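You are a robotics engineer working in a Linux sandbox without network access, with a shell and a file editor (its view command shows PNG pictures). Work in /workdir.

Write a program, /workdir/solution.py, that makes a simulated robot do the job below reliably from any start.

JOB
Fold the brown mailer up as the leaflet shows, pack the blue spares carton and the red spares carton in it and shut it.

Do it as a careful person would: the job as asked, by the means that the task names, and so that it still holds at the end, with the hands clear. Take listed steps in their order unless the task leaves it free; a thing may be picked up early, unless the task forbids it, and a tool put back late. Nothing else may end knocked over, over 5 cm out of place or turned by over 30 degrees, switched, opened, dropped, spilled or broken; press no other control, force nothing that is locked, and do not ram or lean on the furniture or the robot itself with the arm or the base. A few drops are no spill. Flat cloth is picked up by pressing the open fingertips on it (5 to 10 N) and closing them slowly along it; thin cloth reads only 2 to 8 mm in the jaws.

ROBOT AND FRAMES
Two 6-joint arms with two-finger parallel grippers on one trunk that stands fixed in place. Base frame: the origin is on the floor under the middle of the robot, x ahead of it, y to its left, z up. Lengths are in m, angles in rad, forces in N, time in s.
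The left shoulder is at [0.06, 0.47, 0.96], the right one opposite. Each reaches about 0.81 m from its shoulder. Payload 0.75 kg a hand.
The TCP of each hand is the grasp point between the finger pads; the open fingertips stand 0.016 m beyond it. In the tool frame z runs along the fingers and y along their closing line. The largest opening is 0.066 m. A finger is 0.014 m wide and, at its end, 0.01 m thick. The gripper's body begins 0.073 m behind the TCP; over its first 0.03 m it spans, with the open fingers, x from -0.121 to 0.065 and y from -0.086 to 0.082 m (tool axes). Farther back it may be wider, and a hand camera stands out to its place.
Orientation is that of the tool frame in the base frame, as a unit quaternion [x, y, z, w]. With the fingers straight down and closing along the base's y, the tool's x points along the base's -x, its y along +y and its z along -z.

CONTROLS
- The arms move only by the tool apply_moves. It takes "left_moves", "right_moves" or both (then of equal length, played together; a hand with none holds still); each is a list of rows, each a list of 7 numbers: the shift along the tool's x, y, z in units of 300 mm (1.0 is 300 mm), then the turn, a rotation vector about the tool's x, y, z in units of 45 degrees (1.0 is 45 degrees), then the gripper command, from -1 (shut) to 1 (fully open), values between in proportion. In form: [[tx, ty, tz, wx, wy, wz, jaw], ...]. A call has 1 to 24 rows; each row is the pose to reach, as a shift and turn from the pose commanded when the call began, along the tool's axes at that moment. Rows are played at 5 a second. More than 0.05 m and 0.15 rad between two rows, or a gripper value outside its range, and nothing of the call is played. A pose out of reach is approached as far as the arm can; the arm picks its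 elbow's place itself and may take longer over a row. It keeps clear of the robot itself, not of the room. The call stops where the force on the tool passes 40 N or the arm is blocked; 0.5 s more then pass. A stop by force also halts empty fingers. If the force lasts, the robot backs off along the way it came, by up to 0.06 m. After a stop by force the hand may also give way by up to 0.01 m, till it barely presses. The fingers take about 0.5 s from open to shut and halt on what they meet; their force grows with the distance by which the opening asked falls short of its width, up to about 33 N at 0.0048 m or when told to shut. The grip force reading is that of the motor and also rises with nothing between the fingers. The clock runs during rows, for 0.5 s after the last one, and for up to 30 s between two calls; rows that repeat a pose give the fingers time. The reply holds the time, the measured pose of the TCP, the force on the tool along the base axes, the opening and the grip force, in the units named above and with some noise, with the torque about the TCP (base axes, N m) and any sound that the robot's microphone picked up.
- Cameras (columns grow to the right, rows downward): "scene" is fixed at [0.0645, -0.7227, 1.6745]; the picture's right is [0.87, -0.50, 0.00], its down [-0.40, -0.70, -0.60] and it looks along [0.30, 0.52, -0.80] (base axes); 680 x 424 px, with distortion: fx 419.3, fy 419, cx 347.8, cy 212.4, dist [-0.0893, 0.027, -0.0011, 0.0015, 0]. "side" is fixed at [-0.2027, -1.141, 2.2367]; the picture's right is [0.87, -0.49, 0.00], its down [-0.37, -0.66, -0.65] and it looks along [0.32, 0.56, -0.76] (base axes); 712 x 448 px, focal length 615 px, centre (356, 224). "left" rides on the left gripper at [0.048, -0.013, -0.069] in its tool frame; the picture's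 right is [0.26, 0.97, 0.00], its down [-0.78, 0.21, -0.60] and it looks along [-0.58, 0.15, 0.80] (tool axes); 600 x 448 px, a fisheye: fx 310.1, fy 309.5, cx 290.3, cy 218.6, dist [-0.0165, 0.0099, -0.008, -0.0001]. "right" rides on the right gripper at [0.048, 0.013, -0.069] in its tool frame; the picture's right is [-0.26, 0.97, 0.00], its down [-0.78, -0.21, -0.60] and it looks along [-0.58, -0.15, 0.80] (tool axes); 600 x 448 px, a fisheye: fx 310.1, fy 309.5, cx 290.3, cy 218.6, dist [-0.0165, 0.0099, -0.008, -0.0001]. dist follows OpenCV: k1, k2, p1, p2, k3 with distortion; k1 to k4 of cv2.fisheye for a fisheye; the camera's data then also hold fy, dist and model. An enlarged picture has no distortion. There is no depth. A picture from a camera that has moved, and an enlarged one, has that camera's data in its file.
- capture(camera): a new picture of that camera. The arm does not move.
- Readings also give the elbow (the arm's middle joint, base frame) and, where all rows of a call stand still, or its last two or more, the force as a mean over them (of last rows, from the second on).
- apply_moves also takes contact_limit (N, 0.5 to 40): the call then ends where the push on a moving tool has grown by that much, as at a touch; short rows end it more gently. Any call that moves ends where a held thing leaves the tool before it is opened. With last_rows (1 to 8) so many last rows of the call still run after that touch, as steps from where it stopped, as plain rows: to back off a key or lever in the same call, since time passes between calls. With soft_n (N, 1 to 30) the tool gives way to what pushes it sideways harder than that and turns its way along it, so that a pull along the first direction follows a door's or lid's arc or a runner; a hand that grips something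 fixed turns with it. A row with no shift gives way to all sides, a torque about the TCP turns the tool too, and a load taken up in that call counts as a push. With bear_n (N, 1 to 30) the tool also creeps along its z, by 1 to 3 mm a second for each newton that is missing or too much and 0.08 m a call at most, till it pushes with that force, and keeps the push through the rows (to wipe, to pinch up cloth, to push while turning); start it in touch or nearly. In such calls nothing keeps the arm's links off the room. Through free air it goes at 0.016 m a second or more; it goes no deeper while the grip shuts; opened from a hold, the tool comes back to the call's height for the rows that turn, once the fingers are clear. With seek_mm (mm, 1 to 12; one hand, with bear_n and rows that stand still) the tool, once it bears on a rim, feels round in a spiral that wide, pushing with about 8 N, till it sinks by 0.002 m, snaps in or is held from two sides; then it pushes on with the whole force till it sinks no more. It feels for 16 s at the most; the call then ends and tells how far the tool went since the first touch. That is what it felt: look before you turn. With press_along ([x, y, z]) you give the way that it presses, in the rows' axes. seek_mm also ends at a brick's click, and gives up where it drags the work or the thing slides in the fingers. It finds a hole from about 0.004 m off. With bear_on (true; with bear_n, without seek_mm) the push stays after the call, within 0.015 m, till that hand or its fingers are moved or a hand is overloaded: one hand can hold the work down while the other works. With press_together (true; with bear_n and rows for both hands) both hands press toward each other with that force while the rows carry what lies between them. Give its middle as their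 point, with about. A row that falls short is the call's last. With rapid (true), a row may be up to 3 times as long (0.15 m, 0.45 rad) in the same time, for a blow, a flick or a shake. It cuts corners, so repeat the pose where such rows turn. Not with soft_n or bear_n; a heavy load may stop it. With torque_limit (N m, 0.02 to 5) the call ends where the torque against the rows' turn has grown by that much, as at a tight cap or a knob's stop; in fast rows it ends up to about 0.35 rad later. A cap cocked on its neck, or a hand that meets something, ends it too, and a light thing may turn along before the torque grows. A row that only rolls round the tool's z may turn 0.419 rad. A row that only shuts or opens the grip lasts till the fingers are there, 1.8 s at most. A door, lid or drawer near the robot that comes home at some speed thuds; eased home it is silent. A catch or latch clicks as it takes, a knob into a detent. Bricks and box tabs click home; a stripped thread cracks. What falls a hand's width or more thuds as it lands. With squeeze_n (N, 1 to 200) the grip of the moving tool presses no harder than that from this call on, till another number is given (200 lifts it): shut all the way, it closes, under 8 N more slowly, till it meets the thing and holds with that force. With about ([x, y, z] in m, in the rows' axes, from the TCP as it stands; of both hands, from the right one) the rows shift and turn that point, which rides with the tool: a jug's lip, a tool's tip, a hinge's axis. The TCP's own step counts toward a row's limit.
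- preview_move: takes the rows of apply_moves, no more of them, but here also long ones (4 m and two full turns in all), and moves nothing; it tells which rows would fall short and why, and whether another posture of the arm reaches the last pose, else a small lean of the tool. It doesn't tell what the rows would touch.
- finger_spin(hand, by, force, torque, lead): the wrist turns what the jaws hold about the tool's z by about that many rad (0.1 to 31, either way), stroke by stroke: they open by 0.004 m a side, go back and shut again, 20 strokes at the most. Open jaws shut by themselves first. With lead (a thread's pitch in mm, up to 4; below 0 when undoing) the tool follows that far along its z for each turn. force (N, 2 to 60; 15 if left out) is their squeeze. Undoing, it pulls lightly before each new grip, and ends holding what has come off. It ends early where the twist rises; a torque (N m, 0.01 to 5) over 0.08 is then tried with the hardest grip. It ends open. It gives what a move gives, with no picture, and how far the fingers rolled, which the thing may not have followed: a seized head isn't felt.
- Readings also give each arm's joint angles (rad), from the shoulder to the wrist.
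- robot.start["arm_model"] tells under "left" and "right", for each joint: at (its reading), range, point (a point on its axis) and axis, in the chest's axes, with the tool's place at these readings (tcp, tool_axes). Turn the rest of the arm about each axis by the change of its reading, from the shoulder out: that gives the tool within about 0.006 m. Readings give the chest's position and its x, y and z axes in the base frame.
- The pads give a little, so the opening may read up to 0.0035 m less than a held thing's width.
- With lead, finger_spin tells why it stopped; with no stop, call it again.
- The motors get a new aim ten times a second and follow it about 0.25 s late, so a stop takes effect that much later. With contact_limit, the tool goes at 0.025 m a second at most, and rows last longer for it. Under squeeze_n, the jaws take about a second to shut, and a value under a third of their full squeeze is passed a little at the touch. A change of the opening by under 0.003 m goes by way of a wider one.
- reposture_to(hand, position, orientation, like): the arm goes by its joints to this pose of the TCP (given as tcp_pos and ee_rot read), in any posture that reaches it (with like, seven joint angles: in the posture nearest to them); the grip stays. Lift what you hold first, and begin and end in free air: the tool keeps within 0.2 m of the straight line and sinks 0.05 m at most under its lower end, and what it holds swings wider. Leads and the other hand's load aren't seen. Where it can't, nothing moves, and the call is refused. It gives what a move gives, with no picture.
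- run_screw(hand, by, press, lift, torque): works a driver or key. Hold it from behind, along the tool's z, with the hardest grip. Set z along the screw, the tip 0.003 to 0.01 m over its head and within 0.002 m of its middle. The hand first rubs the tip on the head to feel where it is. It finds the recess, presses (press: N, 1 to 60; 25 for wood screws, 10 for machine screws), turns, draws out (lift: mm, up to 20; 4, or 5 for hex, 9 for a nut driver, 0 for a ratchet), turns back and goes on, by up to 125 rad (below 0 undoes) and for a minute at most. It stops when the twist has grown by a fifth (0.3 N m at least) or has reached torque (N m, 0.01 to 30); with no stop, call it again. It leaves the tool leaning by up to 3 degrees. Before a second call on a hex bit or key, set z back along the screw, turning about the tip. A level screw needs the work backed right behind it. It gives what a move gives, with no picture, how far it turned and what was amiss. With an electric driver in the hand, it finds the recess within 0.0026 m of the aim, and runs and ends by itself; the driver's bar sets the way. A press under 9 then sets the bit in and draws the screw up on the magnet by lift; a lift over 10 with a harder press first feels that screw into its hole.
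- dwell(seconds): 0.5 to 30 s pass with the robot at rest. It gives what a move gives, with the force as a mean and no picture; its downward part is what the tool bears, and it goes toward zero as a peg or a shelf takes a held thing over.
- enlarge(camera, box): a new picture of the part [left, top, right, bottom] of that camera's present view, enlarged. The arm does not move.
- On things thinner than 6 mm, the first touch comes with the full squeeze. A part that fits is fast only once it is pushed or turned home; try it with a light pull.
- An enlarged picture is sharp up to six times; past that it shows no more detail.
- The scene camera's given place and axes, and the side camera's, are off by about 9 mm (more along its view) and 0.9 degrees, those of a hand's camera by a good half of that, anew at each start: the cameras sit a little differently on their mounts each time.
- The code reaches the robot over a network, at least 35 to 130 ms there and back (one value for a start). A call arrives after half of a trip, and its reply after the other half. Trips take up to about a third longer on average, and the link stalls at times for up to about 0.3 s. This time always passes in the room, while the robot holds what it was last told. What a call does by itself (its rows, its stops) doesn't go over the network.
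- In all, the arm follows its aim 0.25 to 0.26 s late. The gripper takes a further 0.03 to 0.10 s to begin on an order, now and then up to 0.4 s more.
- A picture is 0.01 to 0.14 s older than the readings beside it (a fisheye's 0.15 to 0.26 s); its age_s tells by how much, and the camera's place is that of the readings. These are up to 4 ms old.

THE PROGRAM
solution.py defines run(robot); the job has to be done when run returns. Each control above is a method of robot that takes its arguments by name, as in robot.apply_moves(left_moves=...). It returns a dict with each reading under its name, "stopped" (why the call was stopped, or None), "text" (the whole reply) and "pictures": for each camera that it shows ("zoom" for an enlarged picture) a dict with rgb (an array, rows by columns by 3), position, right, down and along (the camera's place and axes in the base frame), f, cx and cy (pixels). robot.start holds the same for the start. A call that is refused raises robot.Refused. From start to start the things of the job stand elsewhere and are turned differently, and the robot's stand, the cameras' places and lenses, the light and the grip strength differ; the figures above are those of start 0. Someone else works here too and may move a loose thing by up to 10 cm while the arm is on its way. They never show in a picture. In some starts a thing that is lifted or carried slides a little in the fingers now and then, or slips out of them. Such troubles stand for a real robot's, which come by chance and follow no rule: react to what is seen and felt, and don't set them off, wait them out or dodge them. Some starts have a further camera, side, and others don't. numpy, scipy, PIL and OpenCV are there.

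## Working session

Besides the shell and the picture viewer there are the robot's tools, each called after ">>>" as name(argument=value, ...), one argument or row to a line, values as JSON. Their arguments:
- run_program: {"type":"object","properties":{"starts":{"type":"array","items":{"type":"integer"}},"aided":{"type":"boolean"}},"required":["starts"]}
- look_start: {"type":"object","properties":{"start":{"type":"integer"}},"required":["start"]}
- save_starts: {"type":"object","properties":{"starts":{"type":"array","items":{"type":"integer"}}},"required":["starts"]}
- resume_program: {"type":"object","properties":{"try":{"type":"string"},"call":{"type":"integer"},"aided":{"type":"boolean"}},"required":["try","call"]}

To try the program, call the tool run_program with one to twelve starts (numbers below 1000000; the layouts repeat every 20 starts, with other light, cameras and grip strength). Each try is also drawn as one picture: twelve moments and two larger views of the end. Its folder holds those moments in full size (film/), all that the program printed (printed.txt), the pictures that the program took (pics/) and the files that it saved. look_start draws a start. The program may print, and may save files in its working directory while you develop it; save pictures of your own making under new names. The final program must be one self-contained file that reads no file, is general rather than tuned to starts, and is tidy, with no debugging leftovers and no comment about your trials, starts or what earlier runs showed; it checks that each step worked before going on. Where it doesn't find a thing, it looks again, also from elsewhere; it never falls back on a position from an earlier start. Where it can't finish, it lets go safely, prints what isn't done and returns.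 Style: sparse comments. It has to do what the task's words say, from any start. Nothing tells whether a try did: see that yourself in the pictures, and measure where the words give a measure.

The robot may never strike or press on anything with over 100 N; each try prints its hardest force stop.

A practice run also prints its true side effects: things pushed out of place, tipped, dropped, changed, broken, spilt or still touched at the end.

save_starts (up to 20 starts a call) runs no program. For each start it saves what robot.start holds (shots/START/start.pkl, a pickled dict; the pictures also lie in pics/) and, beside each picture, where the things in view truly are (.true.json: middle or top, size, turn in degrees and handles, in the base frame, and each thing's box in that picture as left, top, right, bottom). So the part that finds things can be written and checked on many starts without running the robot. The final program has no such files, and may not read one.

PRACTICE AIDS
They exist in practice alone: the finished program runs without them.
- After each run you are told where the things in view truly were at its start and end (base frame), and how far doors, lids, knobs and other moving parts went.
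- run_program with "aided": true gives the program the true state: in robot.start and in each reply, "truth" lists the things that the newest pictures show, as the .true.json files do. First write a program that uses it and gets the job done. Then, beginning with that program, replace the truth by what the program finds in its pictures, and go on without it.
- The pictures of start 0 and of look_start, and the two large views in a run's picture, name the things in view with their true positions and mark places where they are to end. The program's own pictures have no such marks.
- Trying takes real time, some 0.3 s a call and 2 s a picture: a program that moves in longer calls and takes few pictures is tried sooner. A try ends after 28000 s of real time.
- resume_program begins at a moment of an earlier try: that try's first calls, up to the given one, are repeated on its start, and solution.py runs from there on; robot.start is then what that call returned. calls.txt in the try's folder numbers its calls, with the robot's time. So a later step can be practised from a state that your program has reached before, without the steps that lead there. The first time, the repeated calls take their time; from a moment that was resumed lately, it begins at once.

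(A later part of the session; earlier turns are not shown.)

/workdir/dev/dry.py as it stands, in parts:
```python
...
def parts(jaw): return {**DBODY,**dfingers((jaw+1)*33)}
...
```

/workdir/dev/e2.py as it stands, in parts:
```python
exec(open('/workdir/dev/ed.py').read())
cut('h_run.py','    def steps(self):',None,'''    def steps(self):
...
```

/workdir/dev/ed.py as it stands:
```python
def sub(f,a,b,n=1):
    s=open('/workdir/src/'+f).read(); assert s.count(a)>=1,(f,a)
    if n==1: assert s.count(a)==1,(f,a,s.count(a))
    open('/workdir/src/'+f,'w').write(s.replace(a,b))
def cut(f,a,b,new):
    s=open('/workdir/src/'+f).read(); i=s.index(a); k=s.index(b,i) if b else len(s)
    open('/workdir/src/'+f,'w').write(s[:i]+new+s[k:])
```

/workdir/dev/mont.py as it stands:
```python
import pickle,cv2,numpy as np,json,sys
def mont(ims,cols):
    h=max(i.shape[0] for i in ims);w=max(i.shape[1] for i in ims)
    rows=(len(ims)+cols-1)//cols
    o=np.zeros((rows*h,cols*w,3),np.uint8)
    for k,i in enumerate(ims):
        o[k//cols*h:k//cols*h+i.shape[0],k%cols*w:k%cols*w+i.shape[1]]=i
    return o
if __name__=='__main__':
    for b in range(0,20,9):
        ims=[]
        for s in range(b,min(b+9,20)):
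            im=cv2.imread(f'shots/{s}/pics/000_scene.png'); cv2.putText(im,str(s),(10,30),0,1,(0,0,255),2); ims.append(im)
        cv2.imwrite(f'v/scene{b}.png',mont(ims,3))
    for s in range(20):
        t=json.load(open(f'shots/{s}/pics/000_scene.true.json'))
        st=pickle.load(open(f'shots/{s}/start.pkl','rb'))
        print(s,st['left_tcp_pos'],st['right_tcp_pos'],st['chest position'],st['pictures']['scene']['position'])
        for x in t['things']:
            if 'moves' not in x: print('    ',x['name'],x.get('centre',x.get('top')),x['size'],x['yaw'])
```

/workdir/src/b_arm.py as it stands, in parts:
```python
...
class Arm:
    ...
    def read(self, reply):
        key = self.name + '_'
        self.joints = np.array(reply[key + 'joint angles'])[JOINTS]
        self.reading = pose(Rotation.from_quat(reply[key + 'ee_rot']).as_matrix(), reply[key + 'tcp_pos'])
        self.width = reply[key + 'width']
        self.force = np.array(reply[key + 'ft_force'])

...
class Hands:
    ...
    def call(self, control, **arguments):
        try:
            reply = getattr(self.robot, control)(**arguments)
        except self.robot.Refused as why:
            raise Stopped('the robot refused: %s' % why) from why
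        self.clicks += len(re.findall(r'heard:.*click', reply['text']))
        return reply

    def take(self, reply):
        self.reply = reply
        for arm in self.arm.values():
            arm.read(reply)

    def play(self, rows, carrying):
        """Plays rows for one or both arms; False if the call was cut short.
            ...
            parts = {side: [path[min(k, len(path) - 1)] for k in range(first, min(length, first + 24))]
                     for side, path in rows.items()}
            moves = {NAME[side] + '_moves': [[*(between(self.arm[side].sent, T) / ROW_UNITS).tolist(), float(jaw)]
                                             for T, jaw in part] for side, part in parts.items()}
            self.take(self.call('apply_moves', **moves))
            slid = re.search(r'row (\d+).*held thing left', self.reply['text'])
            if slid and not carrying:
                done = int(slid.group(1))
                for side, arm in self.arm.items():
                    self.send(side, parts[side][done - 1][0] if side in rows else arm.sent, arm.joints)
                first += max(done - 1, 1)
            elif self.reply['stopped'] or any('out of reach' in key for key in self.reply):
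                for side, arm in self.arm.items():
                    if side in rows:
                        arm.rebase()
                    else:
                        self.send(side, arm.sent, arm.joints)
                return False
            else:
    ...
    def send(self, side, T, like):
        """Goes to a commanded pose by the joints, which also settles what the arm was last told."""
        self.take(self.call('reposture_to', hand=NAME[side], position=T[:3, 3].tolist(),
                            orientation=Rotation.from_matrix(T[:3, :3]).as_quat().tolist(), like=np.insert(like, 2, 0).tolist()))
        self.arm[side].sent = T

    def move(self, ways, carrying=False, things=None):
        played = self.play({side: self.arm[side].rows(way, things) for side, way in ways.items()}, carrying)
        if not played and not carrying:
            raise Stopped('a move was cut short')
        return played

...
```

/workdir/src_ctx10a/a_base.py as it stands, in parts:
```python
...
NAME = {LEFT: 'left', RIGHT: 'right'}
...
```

```bash
cd /workdir; awk '/== lock_left/,0' runs/066_start205/log.txt | cut -c1-200 | head -100
```

```text
== lock_left
## o071 272 OK 0.81 at [362, 60, 0] moved [0, 0, 0]  B=83 F=88 lBE=93 lFE=97
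 > lift_side 1
   w071 touch l [-23.6, 222.3, 0.5] e [-1.6, -0.6, 0.0] w 0.0 g 16.3 
   w072 stroke l [-23.2, 164.3, 102.1] e [-1.2, -0.8, 0.9] w 0.0 g 16.8 
## o073 280 OK 0.81 at [361, 61, 0] moved [0, 0, 0]  B=82 F=88 lBE=93 lFE=96 lO=20 lTp=3
 > roll_side 1
   w074 outer up l [-11.9, 107.1, 84.8] e [-2.5, 2.0, -1.9] w 41.7 g 0.1 
   w075 over l [-8.5, 76.0, 58.0] e [-0.4, 2.1, -2.6] w 41.4 g 0.0 
 > pinch_side 1
   w076 astride l [-14.4, 81.8, 23.8] e [-0.4, -3.2, 1.8] w 20.8 g 6.2 
   TEXT 291 stopped in row 8 (left hand): the held thing left the tool; the commanded pose is now the measured one
   TEXT 292 heard: click | stopped (left hand): the held thing left the tool; the commanded pose is now the measured one
   w077 pinch l [-13.3, 88.3, 17.2] e [0.7, -1.5, 4.2] w 10.5 g 0.1 
## o078 300 OK 0.75 at [359, 58, 0] moved [-2, -3, 0]  B=84 F=87
CHECKPOINT pack call 300 t 653.8
== pack
   c079 blue True  [590.0, -118.0, 196.0] true None
   c080 red True  [545.0, -62.0, 36.0] true None
 > shift [350.0, 70.0, 785.4]
## o081 309 OK 0.80 at [354, 67, 44] moved [4, -3, -1]  B=84
 > stow blue 6.57 32
   c082 blue True  [590.0, -120.0, 198.0] true None
   w083 grasp r [42.5, -299.4, 3.7] e [-1.0, -1.2, -1.3] w 38.6 g 21.0 
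   w084 carry r [-6.4, 31.0, 7.3] e [-1.1, -1.0, -2.7] w 38.6 g 20.8 
   c085 blue True in [-8.0, 30.0, 181.0] true None
## o086 326 OK 0.79 at [354, 67, 44] moved [0, 0, 0]  B=84
 > stow red 0.63 -32.0
   c087 red True  [545.0, -63.0, 36.0] true None
   w088 grasp r [50.4, -226.7, 3.8] e [-0.1, -0.6, -1.2] w 34.6 g 21.3 
   w089 carry r [-5.6, -32.1, 9.2] e [-0.3, -0.1, -0.8] w 34.6 g 20.8 
   c090 red True in [-8.0, -32.0, 0.0] true None
## o091 343 OK 0.80 at [354, 67, 44] moved [0, 0, 0]  B=84
CHECKPOINT turn_in_wing call 343 t 750.1
== turn_in_wing
 > shift [375.0, 60.0, 139.6]
## o092 352 OK 0.75 at [374, 60, 8] moved [-1, 0, 0]  B=84
## o093 356 OK 0.78 at [373, 60, 8] moved [0, 0, 0]  B=84
 > fold_wing 1
   w094 wing l [44.7, 72.3, 123.4] e [1.0, -1.8, 8.2] w 49.5 g 0.1 
   w095 wing flat l [41.9, 53.2, 126.8] e [-2.0, -0.8, 5.6] w 6.2 g 13.4 
## o096 368 OK 0.69 at [375, 57, 7] moved [2, -3, -1]  B=91 lW=101
CHECKPOINT shut call 368 t 817.0
== shut
## o097 373 OK 0.70 at [375, 59, 7] moved [0, 2, 0]  B=92 lW=101
## o098 377 OK 0.71 at [375, 59, 6] moved [-1, 0, -1]  B=88 Lid=7 T=-5 lW=100
 > fold_wing -1
   w099 wing r [48.4, -78.2, 114.9] e [4.7, -4.1, -0.2] w 49.6 g 0.0 
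   w100 wing flat r [46.3, -59.9, 117.5] e [2.5, -5.9, -3.7] w 5.8 g 11.1 
## o101 388 OK 0.80 at [373, 65, 6] moved [-1, 6, 0]  B=93 Lid=34 lW=102 rW=172
 > tuck_in 1 118
   w102 tuck l [2.7, -38.2, 142.9] e [-4.7, -6.4, 17.3] w 61.2 g 3.5 
    holder r [16.9, -57.3, 104.9] e [3.6, -3.3, -3.9] w 4.8 g 21.0 
   w103 in l [-17.8, -36.2, 97.7] e [-6.1, -8.5, 13.1] w 61.2 g 4.2 
    holder r [0.1, -58.7, 80.6] e [6.0, -4.7, -3.7] w 4.8 g 20.6 
## o104 399 OK 0.70 at [381, 69, 1] moved [8, 4, -5]  B=91 Lid=69 T=43 lW=102 rW=172
## o105 403 OK 0.70 at [384, 78, -4] moved [3, 8, -5]  B=91 Lid=39 T=44 lW=101 rW=172
 > tuck_in 1 118
   w106 tuck l [-0.1, -37.8, 133.8] e [-4.6, -6.3, 11.9] w 61.2 g 3.1 
    holder r [10.8, -56.5, 102.5] e [0.1, -2.5, -4.3] w 4.8 g 20.1 
   w107 in l [-14.4, -33.6, 94.9] e [-2.7, -5.9, 10.3] w 61.2 g 3.3 
    holder r [-0.9, -57.1, 81.2] e [5.0, -3.1, -3.2] w 4.7 g 20.9 
## o108 414 OK 0.71 at [396, 80, -14] moved [11, 2, -9]  B=92 Lid=68 T=53 lW=97 rW=172
   w109 STOPPED a pose is out of reach of the right arm l [-18.0, 194.9, 182.1] e [2.0, -5.1, 7.1] w 65.5 g 0.1 
   detour left [423.7, 273.4, 922.7]
   detour right [376.8, 20.9, 819.7]
## o110 427 OK 0.65 at [376, 102, -24] moved [-20, 23, -10]  B=93 Lid=35 T=24 lW=102 rW=178
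 > fold_wing -1
   w111 wing r [18.1, -74.5, 105.9] e [0.8, -0.4, 1.6] w 49.7 g 0.0 
   w112 wing flat r [13.5, -53.4, 108.9] e [-1.0, 0.6, -0.8] w 0.1 g 15.7 
## o113 438 OK 0.71 at [400, 125, -17] moved [25, 23, 7]  B=91 Lid=36 T=40 lW=102 rW=100
 > fold_wing -1
   w114 STOPPED a pose is out of reach of the right arm l [-22.9, 150.9, 177.8] e [0.7, -2.5, 2.8] w 65.5 g 0.0 
   detour left [423.0, 276.2, 918.4]
   detour right [301.1, -79.5, 914.9]
## o115 449 OK 0.69 at [402, 126, -17] moved [1, 1, 0]  B=93 Lid=33 T=53 lW=102 rW=98
 > fold_wing -1
   w116 STOPPED a pose is out of reach of the right arm l [-19.7, 196.7, 181.6] e [2.1, -1.8, 6.6] w 65.5 g 0.0 
   detour left [441.8, 319.9, 922.2]
   detour right [324.1, -61.8, 916.0]
## o117 460 OK 0.73 at [402, 126, -17] moved [0, -1, 0]  B=93 Lid=33 T=53 lW=101 rW=99
 > fold_wing -1
   w118 STOPPED a pose is out of reach of the right arm l [-19.9, 198.0, 180.2] e [0.1, -2.6, 5.2] w 65.5 g 0.1 
   detour left [441.8, 320.8, 920.8]
   detour right [323.6, -59.6, 915.5]
## o119 471 OK 0.71 at [402, 126, -17] moved [0, 0, 0]  B=93 Lid=33 T=53 lW=101 rW=99
FAILED the right wing could not be folded t 1002.7
   detour left [442.3, 320.1, 921.8]
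   detour right [323.7, -61.3, 913.7]
```

```bash
cd /workdir; grep -n 'TEXT' runs/066_start*/log.txt | cut -c1-200
```

```text
runs/066_start205/log.txt:112:   TEXT 257 stopped in row 8 (right hand): the held thing left the tool; the commanded pose is now the measured one
runs/066_start205/log.txt:114:   TEXT 262 heard: click
runs/066_start205/log.txt:129:   TEXT 291 stopped in row 8 (left hand): the held thing left the tool; the commanded pose is now the measured one
runs/066_start205/log.txt:130:   TEXT 292 heard: click | stopped (left hand): the held thing left the tool; the commanded pose is now the measured one
runs/066_start207/log.txt:113:   TEXT 259 heard: click
runs/066_start207/log.txt:128:   TEXT 288 stopped in row 4 (left hand): the held thing left the tool; the commanded pose is now the measured one
runs/066_start207/log.txt:130:   TEXT 293 heard: click | stopped in row 19 (left hand): the held thing left the tool; the commanded pose is now the measured one
runs/066_start208/log.txt:129:   TEXT 282 stopped in row 9 (right hand): the held thing left the tool; the commanded pose is now the measured one
runs/066_start208/log.txt:131:   TEXT 287 heard: click | stopped in row 19 (right hand): the held thing left the tool; the commanded pose is now the measured one
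runs/066_start208/log.txt:146:   TEXT 318 stopped in row 4 (left hand): the held thing left the tool; the commanded pose is now the measured one
runs/066_start208/log.txt:148:   TEXT 323 heard: click
runs/066_start212/log.txt:108:   TEXT 247 stopped in row 9 (right hand): the held thing left the tool; the commanded pose is now the measured one
runs/066_start212/log.txt:110:   TEXT 252 heard: click
runs/066_start212/log.txt:125:   TEXT 281 stopped in row 4 (left hand): the held thing left the tool; the commanded pose is now the measured one
runs/066_start212/log.txt:126:   TEXT 284 heard: click
runs/066_start216/log.txt:113:   TEXT 249 stopped in row 12 (right hand): the held thing left the tool; the commanded pose is now the measured one
runs/066_start216/log.txt:114:   TEXT 251 stopped (right hand): the held thing left the tool; the commanded pose is now the measured one
runs/066_start216/log.txt:116:   TEXT 254 heard: click
runs/066_start216/log.txt:143:   TEXT 300 stopped in row 4 (left hand): the held thing left the tool; the commanded pose is now the measured one
runs/066_start216/log.txt:145:   TEXT 305 heard: click
runs/066_start217/log.txt:10:   TEXT 30 stopped in row 21 (left hand): the force on the tool passed its limit at 40 N (the readings are from after the stop); the commanded pose is now the measured one
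runs/066_start217/log.txt:121:   TEXT 261 stopped in row 8 (right hand): the held thing left the tool; the commanded pose is now the measured one
runs/066_start217/log.txt:122:   TEXT 262 heard: click
runs/066_start217/log.txt:143:   TEXT 301 stopped in row 9 (left hand): the held thing left the tool; the commanded pose is now the measured one
runs/066_start217/log.txt:144:   TEXT 302 stopped (left hand): the held thing left the tool; the commanded pose is now the measured one
runs/066_start217/log.txt:145:   TEXT 304 heard: click
```

```bash
cd /workdir; awk '/== lock_right/,/== pack/' runs/066_start217/log.txt | cut -c1-200; head -c 600 runs/066_start217/calls.txt; sed -n '285,300p' runs/066_start205/calls.txt | cut -c1-250
```

```text
== lock_right
## o064 238 OK 0.83 at [376, 60, 1] moved [0, 0, 0]  B=87 F=88 Lid=9 lBE=95 lFE=97 rBE=96 rFE=101
## o065 242 OK 0.84 at [376, 60, 1] moved [0, 0, 0]  B=87 F=88 Lid=9 lBE=94 lFE=97 rBE=96 rFE=101
 > lift_side -1
   w065 touch r [-19.9, -227.0, 3.1] e [2.1, -4.1, 2.6] w 0.1 g 25.7 
   w066 stroke r [-21.5, -165.7, 100.2] e [0.5, -0.7, -1.0] w 0.1 g 25.6 
## o067 250 OK 0.81 at [376, 60, 1] moved [0, 0, 0]  B=86 F=88 Lid=9 lBE=93 lFE=97 rBE=96 rFE=101 rO=17 rTp=4
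 > roll_side -1
   w068 outer up r [-12.9, -106.0, 85.2] e [-3.6, -1.8, -1.1] w 41.8 g 0.0 
   w069 over r [-8.1, -74.9, 58.0] e [0.0, -1.0, -2.6] w 41.9 g 0.0 
 > pinch_side -1
   w070 astride r [-15.0, -81.8, 23.6] e [-1.0, 3.2, 1.6] w 22.9 g 15.4 
   TEXT 261 stopped in row 8 (right hand): the held thing left the tool; the commanded pose is now the measured one
   TEXT 262 heard: click
   w071 pinch r [-16.5, -94.4, 6.9] e [-2.5, -4.7, -6.1] w 10.7 g 0.1 
   detour right [362.8, -30.4, 872.7]
   detour right [358.0, -140.7, 914.7]
## o072 271 OK 0.80 at [373, 61, 1] moved [-3, 2, 0]  B=86 F=88 Lid=10 lBE=93 lFE=97
CHECKPOINT lock_left call 271 t 583.3
== lock_left
## o073 275 OK 0.80 at [373, 62, 0] moved [0, 1, 0]  B=85 F=88 Lid=11 T=-4 lBE=93 lFE=97
 > lift_side 1
   w073 touch l [-21.9, 229.4, 1.2] e [0.1, 6.5, 0.7] w 0.1 g 25.3 
   w074 stroke l [-25.6, 161.6, 101.1] e [-3.6, -3.4, -0.2] w 0.1 g 25.5 
## o075 283 OK 0.80 at [373, 63, 1] moved [0, 0, 0]  B=84 F=88 Lid=11 T=-8 lBE=93 lFE=97 lI=-3 lO=4
 > lift_side 1
   w075 touch l [-23.0, 230.7, 1.3] e [-1.0, 6.3, 0.6] w 0.0 g 24.8 
   w076 stroke l [-21.9, 163.2, 99.5] e [0.1, 0.8, 0.2] w 0.0 g 24.1 
## o077 291 OK 0.82 at [373, 62, 0] moved [0, 0, 0]  B=84 F=89 Lid=11 T=-5 lBE=92 lFE=97 lI=-4 lO=23
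 > roll_side 1
   w078 outer up l [-11.4, 109.1, 87.0] e [-1.5, 0.5, -1.0] w 41.9 g 0.1 
   w079 over l [-8.1, 76.9, 57.9] e [-0.1, 2.9, -2.6] w 42.0 g 0.0 
 > pinch_side 1
   w080 astride l [-13.9, 80.6, 25.0] e [0.1, -4.4, 3.0] w 21.4 g 6.8 
   TEXT 301 stopped in row 9 (left hand): the held thing left the tool; the commanded pose is now the measured one
   TEXT 302 stopped (left hand): the held thing left the tool; the commanded pose is now the measured one
   TEXT 304 heard: click
   w081 pinch l [-16.0, 89.5, 16.8] e [-2.0, -0.3, 3.8] w 10.5 g 0.2 
## o082 310 OK 0.73 at [368, 58, 0] moved [-5, -4, 0]  B=85 F=88 Lid=10
CHECKPOINT pack call 310 t 662.8
== pack
1 2.9 s reposture_to
2 4.4 s reposture_to
3 6.5 s apply_moves
4 6.6 s capture
5 6.9 s capture
6 9.5 s apply_moves
7 9.7 s capture
8 10.1 s capture
9 12.8 s apply_moves
10 12.9 s capture
11 13.2 s capture
12 16.5 s apply_moves
13 16.5 s capture
14 16.8 s capture
15 19.4 s apply_moves
16 19.5 s capture
17 20.1 s capture
18 22.8 s apply_moves
19 22.8 s capture
20 23.5 s capture
21 28.2 s apply_moves
22 28.3 s capture
23 28.6 s capture
24 34.7 s apply_moves
25 34.7 s enlarge
26 34.8 s capture
27 35.0 s capture
28 41.3 s apply_moves
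29 43.7 s apply_moves
30 48.6 s apply_moves
31 48.6 s enlarge
32 5285 628.5 s apply_moves
286 628.6 s enlarge
287 634.2 s apply_moves
288 635.4 s apply_moves
289 639.5 s apply_moves
290 639.6 s enlarge
291 641.9 s apply_moves
292 643.0 s reposture_to
293 643.8 s reposture_to
294 646.2 s apply_moves
295 646.3 s enlarge
296 649.2 s apply_moves
297 653.8 s apply_moves
298 653.9 s enlarge
299 654.0 s capture
300 654.2 s capture
```

```bash
cd /workdir; cat dev/m.py; python3 dev/m.py 066_start217 3 0.75 'w115*' 'o116l*' 'w119*' 'o120l*' 'w121*' 'w123*'; cat src/d_sight.py | sed -n '95,280p'
```

```text
import sys,glob,os; sys.path.insert(0,'/workdir/dev')
from mont import *
# usage: m.py run cols scale names...
run=sys.argv[1]
d=sorted(glob.glob('/workdir/runs/*'))[-1] if run=='-' else sorted(glob.glob('/workdir/runs/%s*'%run))[0]
cols=int(sys.argv[2]); sc=float(sys.argv[3]); ims=[]
for n in sys.argv[4:]:
    for f in sorted(glob.glob(d+'/'+n+'.png')):
        im=cv2.imread(f); im=cv2.resize(im,None,fx=sc,fy=sc,interpolation=cv2.INTER_AREA)
        cv2.putText(im,os.path.basename(f)[:-4],(4,16),0,0.55,(0,0,255),2); ims.append(im)
cv2.imwrite('/workdir/v/m.png',mont(ims,cols)); print(d,len(ims))
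/workdir/runs/066_start217 6
    x, spread = np.zeros(len(spread)), np.asarray(spread, float)
    for reach in reaches:
        poses, cameras = build(x * spread)
        edges = [s.edges(poses, reach, c, panels) for s, c in zip(sights, cameras)]

        def misfit(y):
            poses, cameras = build(y * spread)
            return np.concatenate([s.misfit(e, poses, c) for s, e, c in zip(sights, edges, cameras)])

        r = misfit(x)
        J = np.column_stack([(misfit(x + d * 0.01) - r) * 100 for d in np.eye(len(x))])
        step = np.zeros(len(x))
        for scale in np.geomspace(reach / 2, max(0.6, reach / 8), 5):
            weight = 0.5 / (1 + ((r + J @ step) / scale) ** 2) / max(1.0, reach / 6)
            information = J.T @ (J * weight[:, None]) + np.eye(len(x))
            step = -np.linalg.solve(information, J.T @ (weight * r) + x)
        x = x + step
    return x * spread, information / np.outer(spread, spread)


def agreement(sight, poses, camera=None, panels=None):
    """How many of the edge points that should show lie on an edge, and how many should show."""
    edges = sight.edges(poses, 3, camera, panels)
    return int((edges['clear'] & (np.abs(edges['shift']) < 1.8)).sum()), len(edges['index'])


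def evidence(sights, poses, panels=None):
    """Grows with the edges found where these poses put them, and falls with those that are missing."""
    found = [sight.edges(poses, 3, None, panels) for sight in sights]
    return sum((e['clear'] * (1 - (e['shift'] / 4.5) ** 2) - 0.4 - e['bare']).sum() for e in found)


def seek_blank(sight, table, yaws):
    """The flat blank's rough (x, y, yaw) as this picture alone has it."""
    cell = 0.004
    xs, ys = np.arange(-0.15, 1.05, cell), np.arange(-0.7, 0.8, cell)
    grid = np.stack([*np.meshgrid(xs, ys), np.full((len(ys), len(xs)), table)], -1)
    card, bare = (sight.at(mask, sight.pixels(grid), 0) for mask in (sight.card, sight.bare))
    span = np.arange(-75, 76) * cell
    patch = np.stack([*np.meshgrid(span, span), np.zeros((151, 151))], -1)
    best = (-np.inf, None)
    for yaw in yaws:
        inside = (PATTERN.panel_at(patch @ turn([0, 0, yaw])) >= 0).astype(np.float32)
        ring = cv2.dilate(inside, np.ones((11, 11))) - inside
        score = (cv2.matchTemplate(card, 0.5 * inside - 0.3 * ring, cv2.TM_CCORR)
                 + cv2.matchTemplate(bare, ring - inside, cv2.TM_CCORR))
        _, top, _, (i, j) = cv2.minMaxLoc(score)
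        if top > best[0]:
            best = (top, np.array([xs[i + 75], ys[j + 75], yaw]))
    return best[1]


def camera_over_blank(sight, place, table):
    """The camera's pose in the flat blank's frame and how sure that is, or None."""
    base = flat_pose(*place, table)
    poses = PATTERN.fold(base, {})
    six, information = refine([sight], lambda six: (poses, [sight.pose @ nudge(six)]),
                              [0.02] * 3 + [0.08] * 3, (24, 20, 16, 12, 8, 5, 3, 3))
    camera = sight.pose @ nudge(six)
    good, count = agreement(sight, poses, camera)
    if good < 110 or good < 0.55 * count:
        return None
    return inverse(base) @ camera, information


def carton_points(colour, place, floor, count=5):
    """A grid of points on a carton's top, and then on its bottom."""
    across = np.linspace(-0.5, 0.5, count)
    shares = np.array([(u, v, z) for z in (1, 0) for v in across for u in across])
    return carry(flat_pose(*place, floor), shares * CARTONS[colour] / 1000)


def fit_carton(sight, colour, floor, middle, mailer):
    """Fits the carton's coloured faces near a place; gives how well they match, and its (x, y, yaw)."""
    eye, top = sight.pose[:3, 3], floor + CARTONS[colour][2] / 1000
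    span = np.arange(-70, 71) / 1000
    patch = np.stack([*np.meshgrid(middle[0] + span, middle[1] + span), np.full((141, 141), top)], -1)
    pixels = sight.pixels(patch)
    seen = sight.at(sight.hue(colour), pixels, 0)
    hidden = PATTERN.first_hit(mailer, eye, patch.reshape(-1, 3))[1].reshape(141, 141) < 1
    known = (seen > 0.5) | ((sight.at(sight.blocked, pixels, 1) < 0.01) & ~hidden)

    light = sight.at(sight.light, pixels, 0)
    printed = np.abs(light / (cv2.GaussianBlur(light, (0, 0), 2.5) + 1) - 1) * known * (seen < 0.3)

    def drawn(place, text=False):
        corners = carton_points(colour, place, floor, 2) - eye
        spots = ((eye + corners * (top - eye[2]) / corners[:, 2:])[:, :2] - middle) * 1000 + 70
        face = lambda shares: spots[0] + np.array(shares) @ (spots[1:3] - spots[0])
        image = np.zeros((141, 141), np.uint8)
        for polygon, value in [(face(BLACK_TEXT), 255)] if text else [(spots, 255), (face(WHITE_BAND), 0), (face(LETTERING), 100)]:
            cv2.fillConvexPoly(image, cv2.convexHull(np.round(polygon * 16).astype(np.int32)), value, cv2.LINE_AA, 4)
        return image.astype(np.float32) / 255

    def match(place):
        whole = drawn(place)
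        shown = whole * known
        return np.minimum(shown, seen).sum() / max(np.maximum(shown, seen).sum(), 0.6 * whole.sum(), 1)

    centre = lambda image: np.array([image.sum(0) @ span, image.sum(1) @ span]) / (image.sum() + 1e-6)
    found = []
    for yaws in np.radians(np.arange(0, 360, 12)).reshape(6, -1):
        place = max((np.r_[middle + centre(seen) - centre(drawn([*middle, yaw])), yaw] for yaw in yaws), key=match)
        best = match(place)
        for size in (4, 4, 2, 2, 1, 1, 0.5):
            for step in np.vstack([np.eye(3), -np.eye(3)]) * [0.001, 0.001, 0.03] * size:
                share = match(place + step)
                if share > best:
                    best, place = share, place + step
        found.append((best + min(np.average(printed, weights=drawn(place, True) + 1e-9), 0.12), best, *place))
    return max(found)[1], np.array(max(found)[2:])


def seek_carton(sight, colour, floor, mailer):
    """The best fit of a carton anywhere on the table."""
    xs, ys = np.arange(0.18, 0.82, 0.004), np.arange(-0.36, 0.42, 0.004)
    grid = np.stack([*np.meshgrid(xs, ys), np.full((len(ys), len(xs)), floor + 0.012)], -1)
    seen = sight.at(sight.hue(colour), sight.pixels(grid), 0)
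    blob = cv2.GaussianBlur(seen, (0, 0), 4) - 1.5 * cv2.GaussianBlur(seen, (0, 0), 11)
    found = [(0.0, None)]
    for _ in range(3):
        _, most, _, (i, j) = cv2.minMaxLoc(blob)
        if most > 0.1:
            found.append(fit_carton(sight, colour, floor, grid[j, i, :2], mailer))
            cv2.circle(blob, (i, j), 12, 0, -1)
    return max(found, key=lambda fit: fit[0])


class Shape:
    """The mailer's place on the table and its creases' angles."""

    def __init__(self, place, table, angles, locked=()):
        self.place, self.table, self.angles, self.locked = np.array(place, float), table, dict(angles), locked

    def poses(self, shift=(0, 0, 0), angles=()):
        return PATTERN.fold(flat_pose(*(self.place + shift), self.table), {**self.angles, **dict(angles)})

    def settle(self, sights, spreads, reaches, panels=None):
        """Fits the place, and the creases named in spreads."""
        def bent(x):
            return {name: self.angles[name] + more for name, more in zip(spreads, x[3:])}

        x, _ = refine(sights, lambda x: (self.poses(x[:3], bent(x)), [None] * len(sights)),
                      [0.01, 0.01, 0.08, *spreads.values()], reaches, panels)
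        self.place, self.angles = self.place + x[:3], {**self.angles, **bent(x)}

    def scan(self, sights, name, low, high):
        """Tries a crease at all angles in a range."""
        family = PATTERN.family(name)
        reach = np.ptp(PATTERN.points[np.isin(PATTERN.owners, family)] @ [*PATTERN.panels[family[0]][2], 0])
        tried = np.arange(low, high, max(0.17 / reach, 1.3))
        scores = [evidence(sights, self.poses(angles={name: angle}), family) for angle in tried]
        self.angles[name] = float(tried[np.argmax(scores - 2 * ((tried - tried.mean()) / (high - low)) ** 2)])

    def rough_places(self, sights):
        """The places nearby where the mailer, folded as it is, would cover the most card."""
        skin = PATTERN.skin(PATTERN.fold(np.eye(4), self.angles), 0.016)
        shifts = np.mgrid[-0.12:0.121:0.008, -0.12:0.121:0.008, 0:1].reshape(3, -1).T
        found = []
        for yaw in self.place[2] + np.radians(np.arange(-36, 37, 4)):
            points = carry(flat_pose(*self.place[:2], yaw, self.table), skin) + shifts[:, None]
            score = sum(s.at(s.card - 2 * s.bare, s.pixels(points), 0).sum(1) for s in sights)
            found.append((score.max(), *(self.place[:2] + shifts[score.argmax(), :2]), yaw))
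        return [np.array(place[1:]) for place in sorted(found, reverse=True)[:3]]

    def fit(self, sights, unsure):
        """Fits all that is bent; unsure gives ranges for creases that may have gone far. Gives the share of edges found."""
        loose = {k for name in unsure for k in PATTERN.family(name)}
        firm = sorted(set(range(len(PATTERN.names))) - loose)
        self.settle(sights, {}, (20, 12, 6), firm)
        for name, span in unsure.items():
            self.scan(sights, name, *span)
        self.settle(sights, {name: 5 for name in self.angles if name not in self.locked}, (12, 8, 5, 3))
        good, count = np.sum([agreement(sight, self.poses()) for sight in sights], 0)
        return good / max(count, 120)

    def follow(self, sights, unsure):
        """The shape that fits these pictures, and how well; sought farther off if the mailer has been moved."""
        shapes = [Shape(self.place, self.table, self.angles, self.locked)]
        shares = [shapes[0].fit(sights, unsure)]
        if shares[0] < 0.6:
            shapes += [Shape(place, self.table, self.angles, self.locked) for place in self.rough_places(sights)]
            shares += [shape.fit(sights, unsure) for shape in shapes[1:]]
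        return shapes[np.argmax(shares)], max(shares)
```

View /workdir/v/m.png

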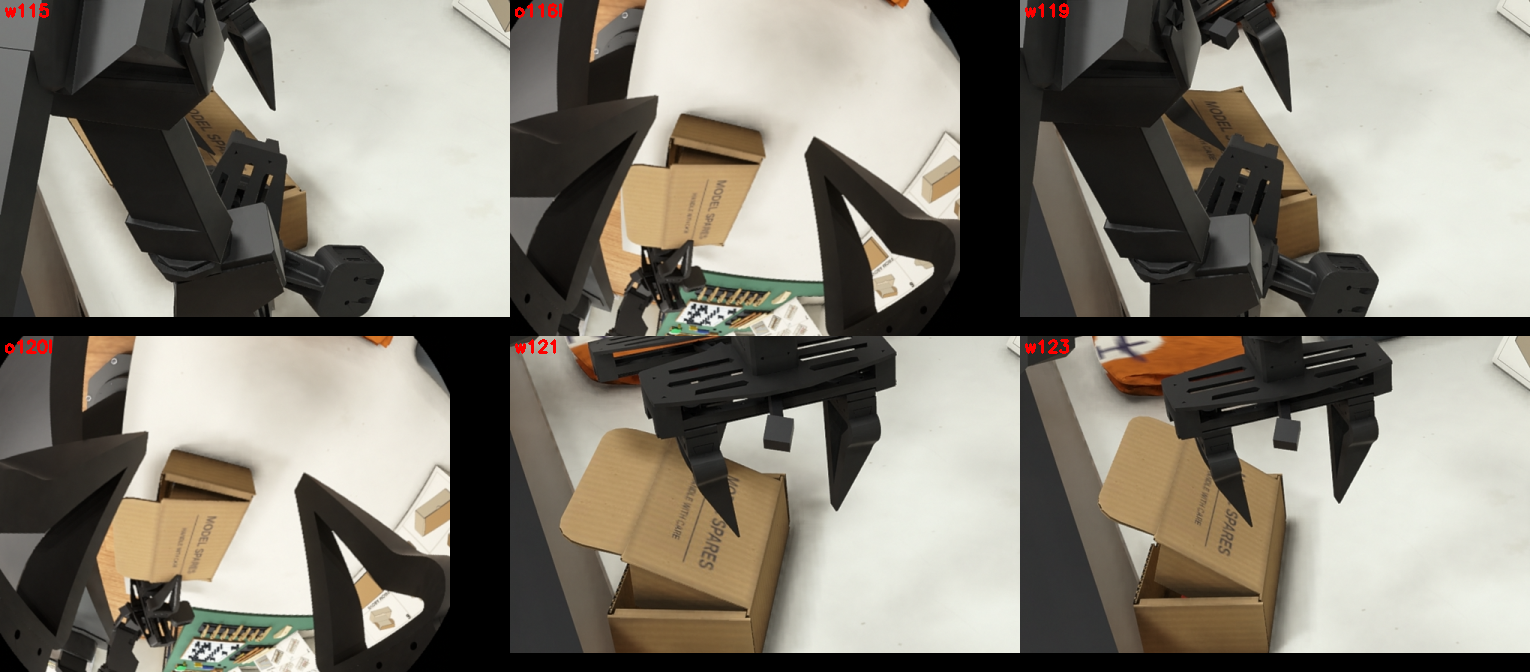

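```bash
cd /workdir; cp -r src src_ctx11a; cat > /tmp/e1.py <<'EOF'
exec(open('/workdir/dev/ed.py').read())
sub('b_arm','''        for arm in self.arm.values():
            arm.read(reply)
''','''        for arm in self.arm.values():
            arm.read(reply)
            arm.astray |= bool(reply['stopped'])
''')
sub('b_arm','''                for side, arm in self.arm.items():
                    self.send(side, parts[side][done - 1][0] if side in rows else arm.sent, arm.joints)
''','''                for side, arm in sorted(self.arm.items(), key=lambda item: item[0] not in rows):
                    self.send(side, parts[side][done - 1][0] if side in rows else arm.sent, arm.joints)
''')
cut('b_arm','''        self.take(self.call('reposture_to', hand''','''    def move(self, ways''','''        for _ in range(3):
            self.take(self.call('reposture_to', hand=NAME[side], position=T[:3, 3].tolist(),
                                orientation=Rotation.from_matrix(T[:3, :3]).as_quat().tolist(), like=np.insert(like, 2, 0).tolist()))
            if 'held thing left' not in self.reply['text']:
                break
        self.arm[side].sent = T

''')
EOF
cat dev/ed.py; python3 /tmp/e1.py; sed -n '/def take/,$p' src/b_arm.py | head -50; sed -n 1,16p runs/066_start217/log.txt | cut -c1-200; cat runs/066_start217/printed.txt | tail
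```

```text
def sub(f,a,b,n=1):
    s=open('/workdir/src/'+f).read(); assert s.count(a)>=1,(f,a)
    if n==1: assert s.count(a)==1,(f,a,s.count(a))
    open('/workdir/src/'+f,'w').write(s.replace(a,b))
def cut(f,a,b,new):
    s=open('/workdir/src/'+f).read(); i=s.index(a); k=s.index(b,i) if b else len(s)
    open('/workdir/src/'+f,'w').write(s[:i]+new+s[k:])
    def take(self, reply):
        self.reply = reply
        for arm in self.arm.values():
            arm.read(reply)

    def play(self, rows, carrying):
        """Plays rows for one or both arms; False if the call was cut short.

        Card that slides between the fingers also ends a call; unless something is carried, the rows go on.
        """
        length, first = max(len(r) for r in rows.values()), 0
        while first < length:
            parts = {side: [path[min(k, len(path) - 1)] for k in range(first, min(length, first + 24))]
                     for side, path in rows.items()}
            moves = {NAME[side] + '_moves': [[*(between(self.arm[side].sent, T) / ROW_UNITS).tolist(), float(jaw)]
                                             for T, jaw in part] for side, part in parts.items()}
            self.take(self.call('apply_moves', **moves))
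            slid = re.search(r'row (\d+).*held thing left', self.reply['text'])
            if slid and not carrying:
                done = int(slid.group(1))
                for side, arm in self.arm.items():
                    self.send(side, parts[side][done - 1][0] if side in rows else arm.sent, arm.joints)
                first += max(done - 1, 1)
            elif self.reply['stopped'] or any('out of reach' in key for key in self.reply):
                for side, arm in self.arm.items():
                    if side in rows:
                        arm.rebase()
                    else:
                        self.send(side, arm.sent, arm.joints)
                return False
            else:
                for side, part in parts.items():
                    self.arm[side].sent = part[-1][0]
                first += 24
        return True

    def send(self, side, T, like):
        """Goes to a commanded pose by the joints, which also settles what the arm was last told."""
        self.take(self.call('reposture_to', hand=NAME[side], position=T[:3, 3].tolist(),
                            orientation=Rotation.from_matrix(T[:3, :3]).as_quat().tolist(), like=np.insert(like, 2, 0).tolist()))
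        self.arm[side].sent = T

    def move(self, ways, carrying=False, things=None):
        played = self.play({side: self.arm[side].rows(way, things) for side, way in ways.items()}, carrying)
        if not played and not carrying:
            raise Stopped('a move was cut short')
        return played

    def jump(self, side, tip):
        arm = self.arm[side]
== get_ready
## o001 27 OK 0.87 at [371, 12, 138] moved [0, 0, 0]  
   c002 blue True  [593.0, -94.0, 286.0] true None
   c003 red True  [669.0, -173.0, 34.0] true None
CHECKPOINT start_back call 27 t 34.7
== start_back
   c004 blue True  [593.0, -94.0, 286.0] true None
   c005 red True  [669.0, -173.0, 34.0] true None
 > drag [420.5, 87.3, 1453.1]
   TEXT 30 stopped in row 21 (left hand): the force on the tool passed its limit at 40 N (the readings are from after the stop); the commanded pose is now the measured one
   w006 STOPPED a move was cut short l [138.5, -280.2, 4.6] e [0.0, 0.0, 0.0] w 0.0 g 0.1 
   detour right [348.5, 7.3, 745.5]
   detour left [457.2, 312.5, 744.2]
## o007 43 OK 0.86 at [403, 82, 103] moved [32, 70, -34]  
   c008 blue True  [593.0, -94.0, 286.0] true None
   c009 red True  [670.0, -172.0, 33.0] true None
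FAILED shut the lid would not stay shutTraceback (most recent call last):
  File "/tmp/e1.py", line 2, in <module>
    sub('b_arm','''        for arm in self.arm.values():
    ~~~^^^^^^^^^^^^^^^^^^^^^^^^^^^^^^^^^^^^^^^^^^^^^^^^^
                arm.read(reply)
                ^^^^^^^^^^^^^^^
    ...<2 lines>...
                arm.astray |= bool(reply['stopped'])
                ^^^^^^^^^^^^^^^^^^^^^^^^^^^^^^^^^^^^
    ''')
    ^^^^
  File "<string>", line 2, in sub
FileNotFoundError: [Errno 2] No such file or directory: '/workdir/src/b_arm'
```

```bash
cd /workdir; ls runs/066_start217 | head -30; ls runs/066_start217/film | head -20; python3 dev/m.py 066_start217 3 0.75 'w001*' 'w004*' 'w005*' 'o005*'
```

```text
c002.pkl
c003.pkl
c004.pkl
c005.pkl
c008.pkl
c009.pkl
c012.pkl
c013.pkl
c016.pkl
c017.pkl
c020.pkl
c021.pkl
c030.pkl
c031.pkl
c043.pkl
c044.pkl
c083.pkl
c084.pkl
c086.pkl
c086.png
c088.pkl
c088.png
c090.pkl
c090.png
c093.pkl
c093.png
c095.pkl
c095.png
c097.pkl
c097.png
00_0s.png
01_41s.png
02_90s.png
03_143s.png
04_203s.png
05_288s.png
06_362s.png
07_508s.png
08_706s.png
09_874s.png
10_1024s.png
11_1147s.png
/workdir/runs/066_start217 1
```

```bash
cd /workdir; sed -i "s/'b_arm'/'b_arm.py'/g" /tmp/e1.py; python3 /tmp/e1.py; python3 dev/m.py 066_start217 2 1.0 'w001*' 'w006*' 'w007*' 'w011*'; sed -n 16,46p runs/066_start217/log.txt | grep -v '   c0' | cut -c1-160
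```

```text
/workdir/runs/066_start217 4
 > drag [400.0, 96.4, 851.9]
   w010 slid r [-88.6, 21.3, 8.3] e [-0.6, -2.0, 3.0] w 0.2 g 24.8 
## o011 52 OK 0.90 at [415, 88, 67] moved [15, -8, 18]  
 > drag [389.3, 112.0, 349.1]
   w014 slid r [-112.7, -98.0, 10.9] e [4.3, -2.6, 3.4] w 0.0 g 26.1 
## o015 61 OK 0.95 at [395, 104, 29] moved [6, -8, 9]  
 > drag [355.0, 135.0, 349.1]
   w018 slid r [-40.2, -137.1, 7.3] e [2.7, -0.7, 3.3] w 0.3 g 26.2 
## o019 70 OK 0.97 at [368, 128, 22] moved [13, -7, 2]  
 > drag [355.0, 135.0, 349.1]
   w022 slid r [-14.4, -173.3, 6.1] e [2.9, -0.8, 3.1] w 0.0 g 25.5 
## o023 79 OK 0.98 at [361, 133, 21] moved [6, -2, 1]  
## o024 82 OK 1.00 at [360, 133, 21] moved [0, 0, 0]  
 > lift_lid
   w024 touch l [271.8, 41.2, 1.5] e [1.8, 1.2, 1.0] w 0.0 g 26.3 
   w025 stroke l [118.5, 36.2, 196.3] e [-4.5, -2.5, -0.4] w 0.0 g 25.7 
## o026 90 OK 1.00 at [360, 134, 21] moved [0, 0, 0]  Lid=4
 > lift_lid
   w026 touch l [271.3, 38.0, 1.7] e [-1.5, -2.0, 0.8] w 0.0 g 25.6 
   w027 stroke l [109.2, 37.3, 186.1] e [-2.5, -1.4, -1.0] w 0.0 g 25.7 
## o028 98 OK 0.97 at [361, 134, 21] moved [0, 1, 0]  B=24 Lid=9
CHECKPOINT raise_front call 98 t 186.4
== raise_front
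## o029 102 OK 0.93 at [362, 136, 21] moved [1, 1, 0]  B=24 Lid=9
```

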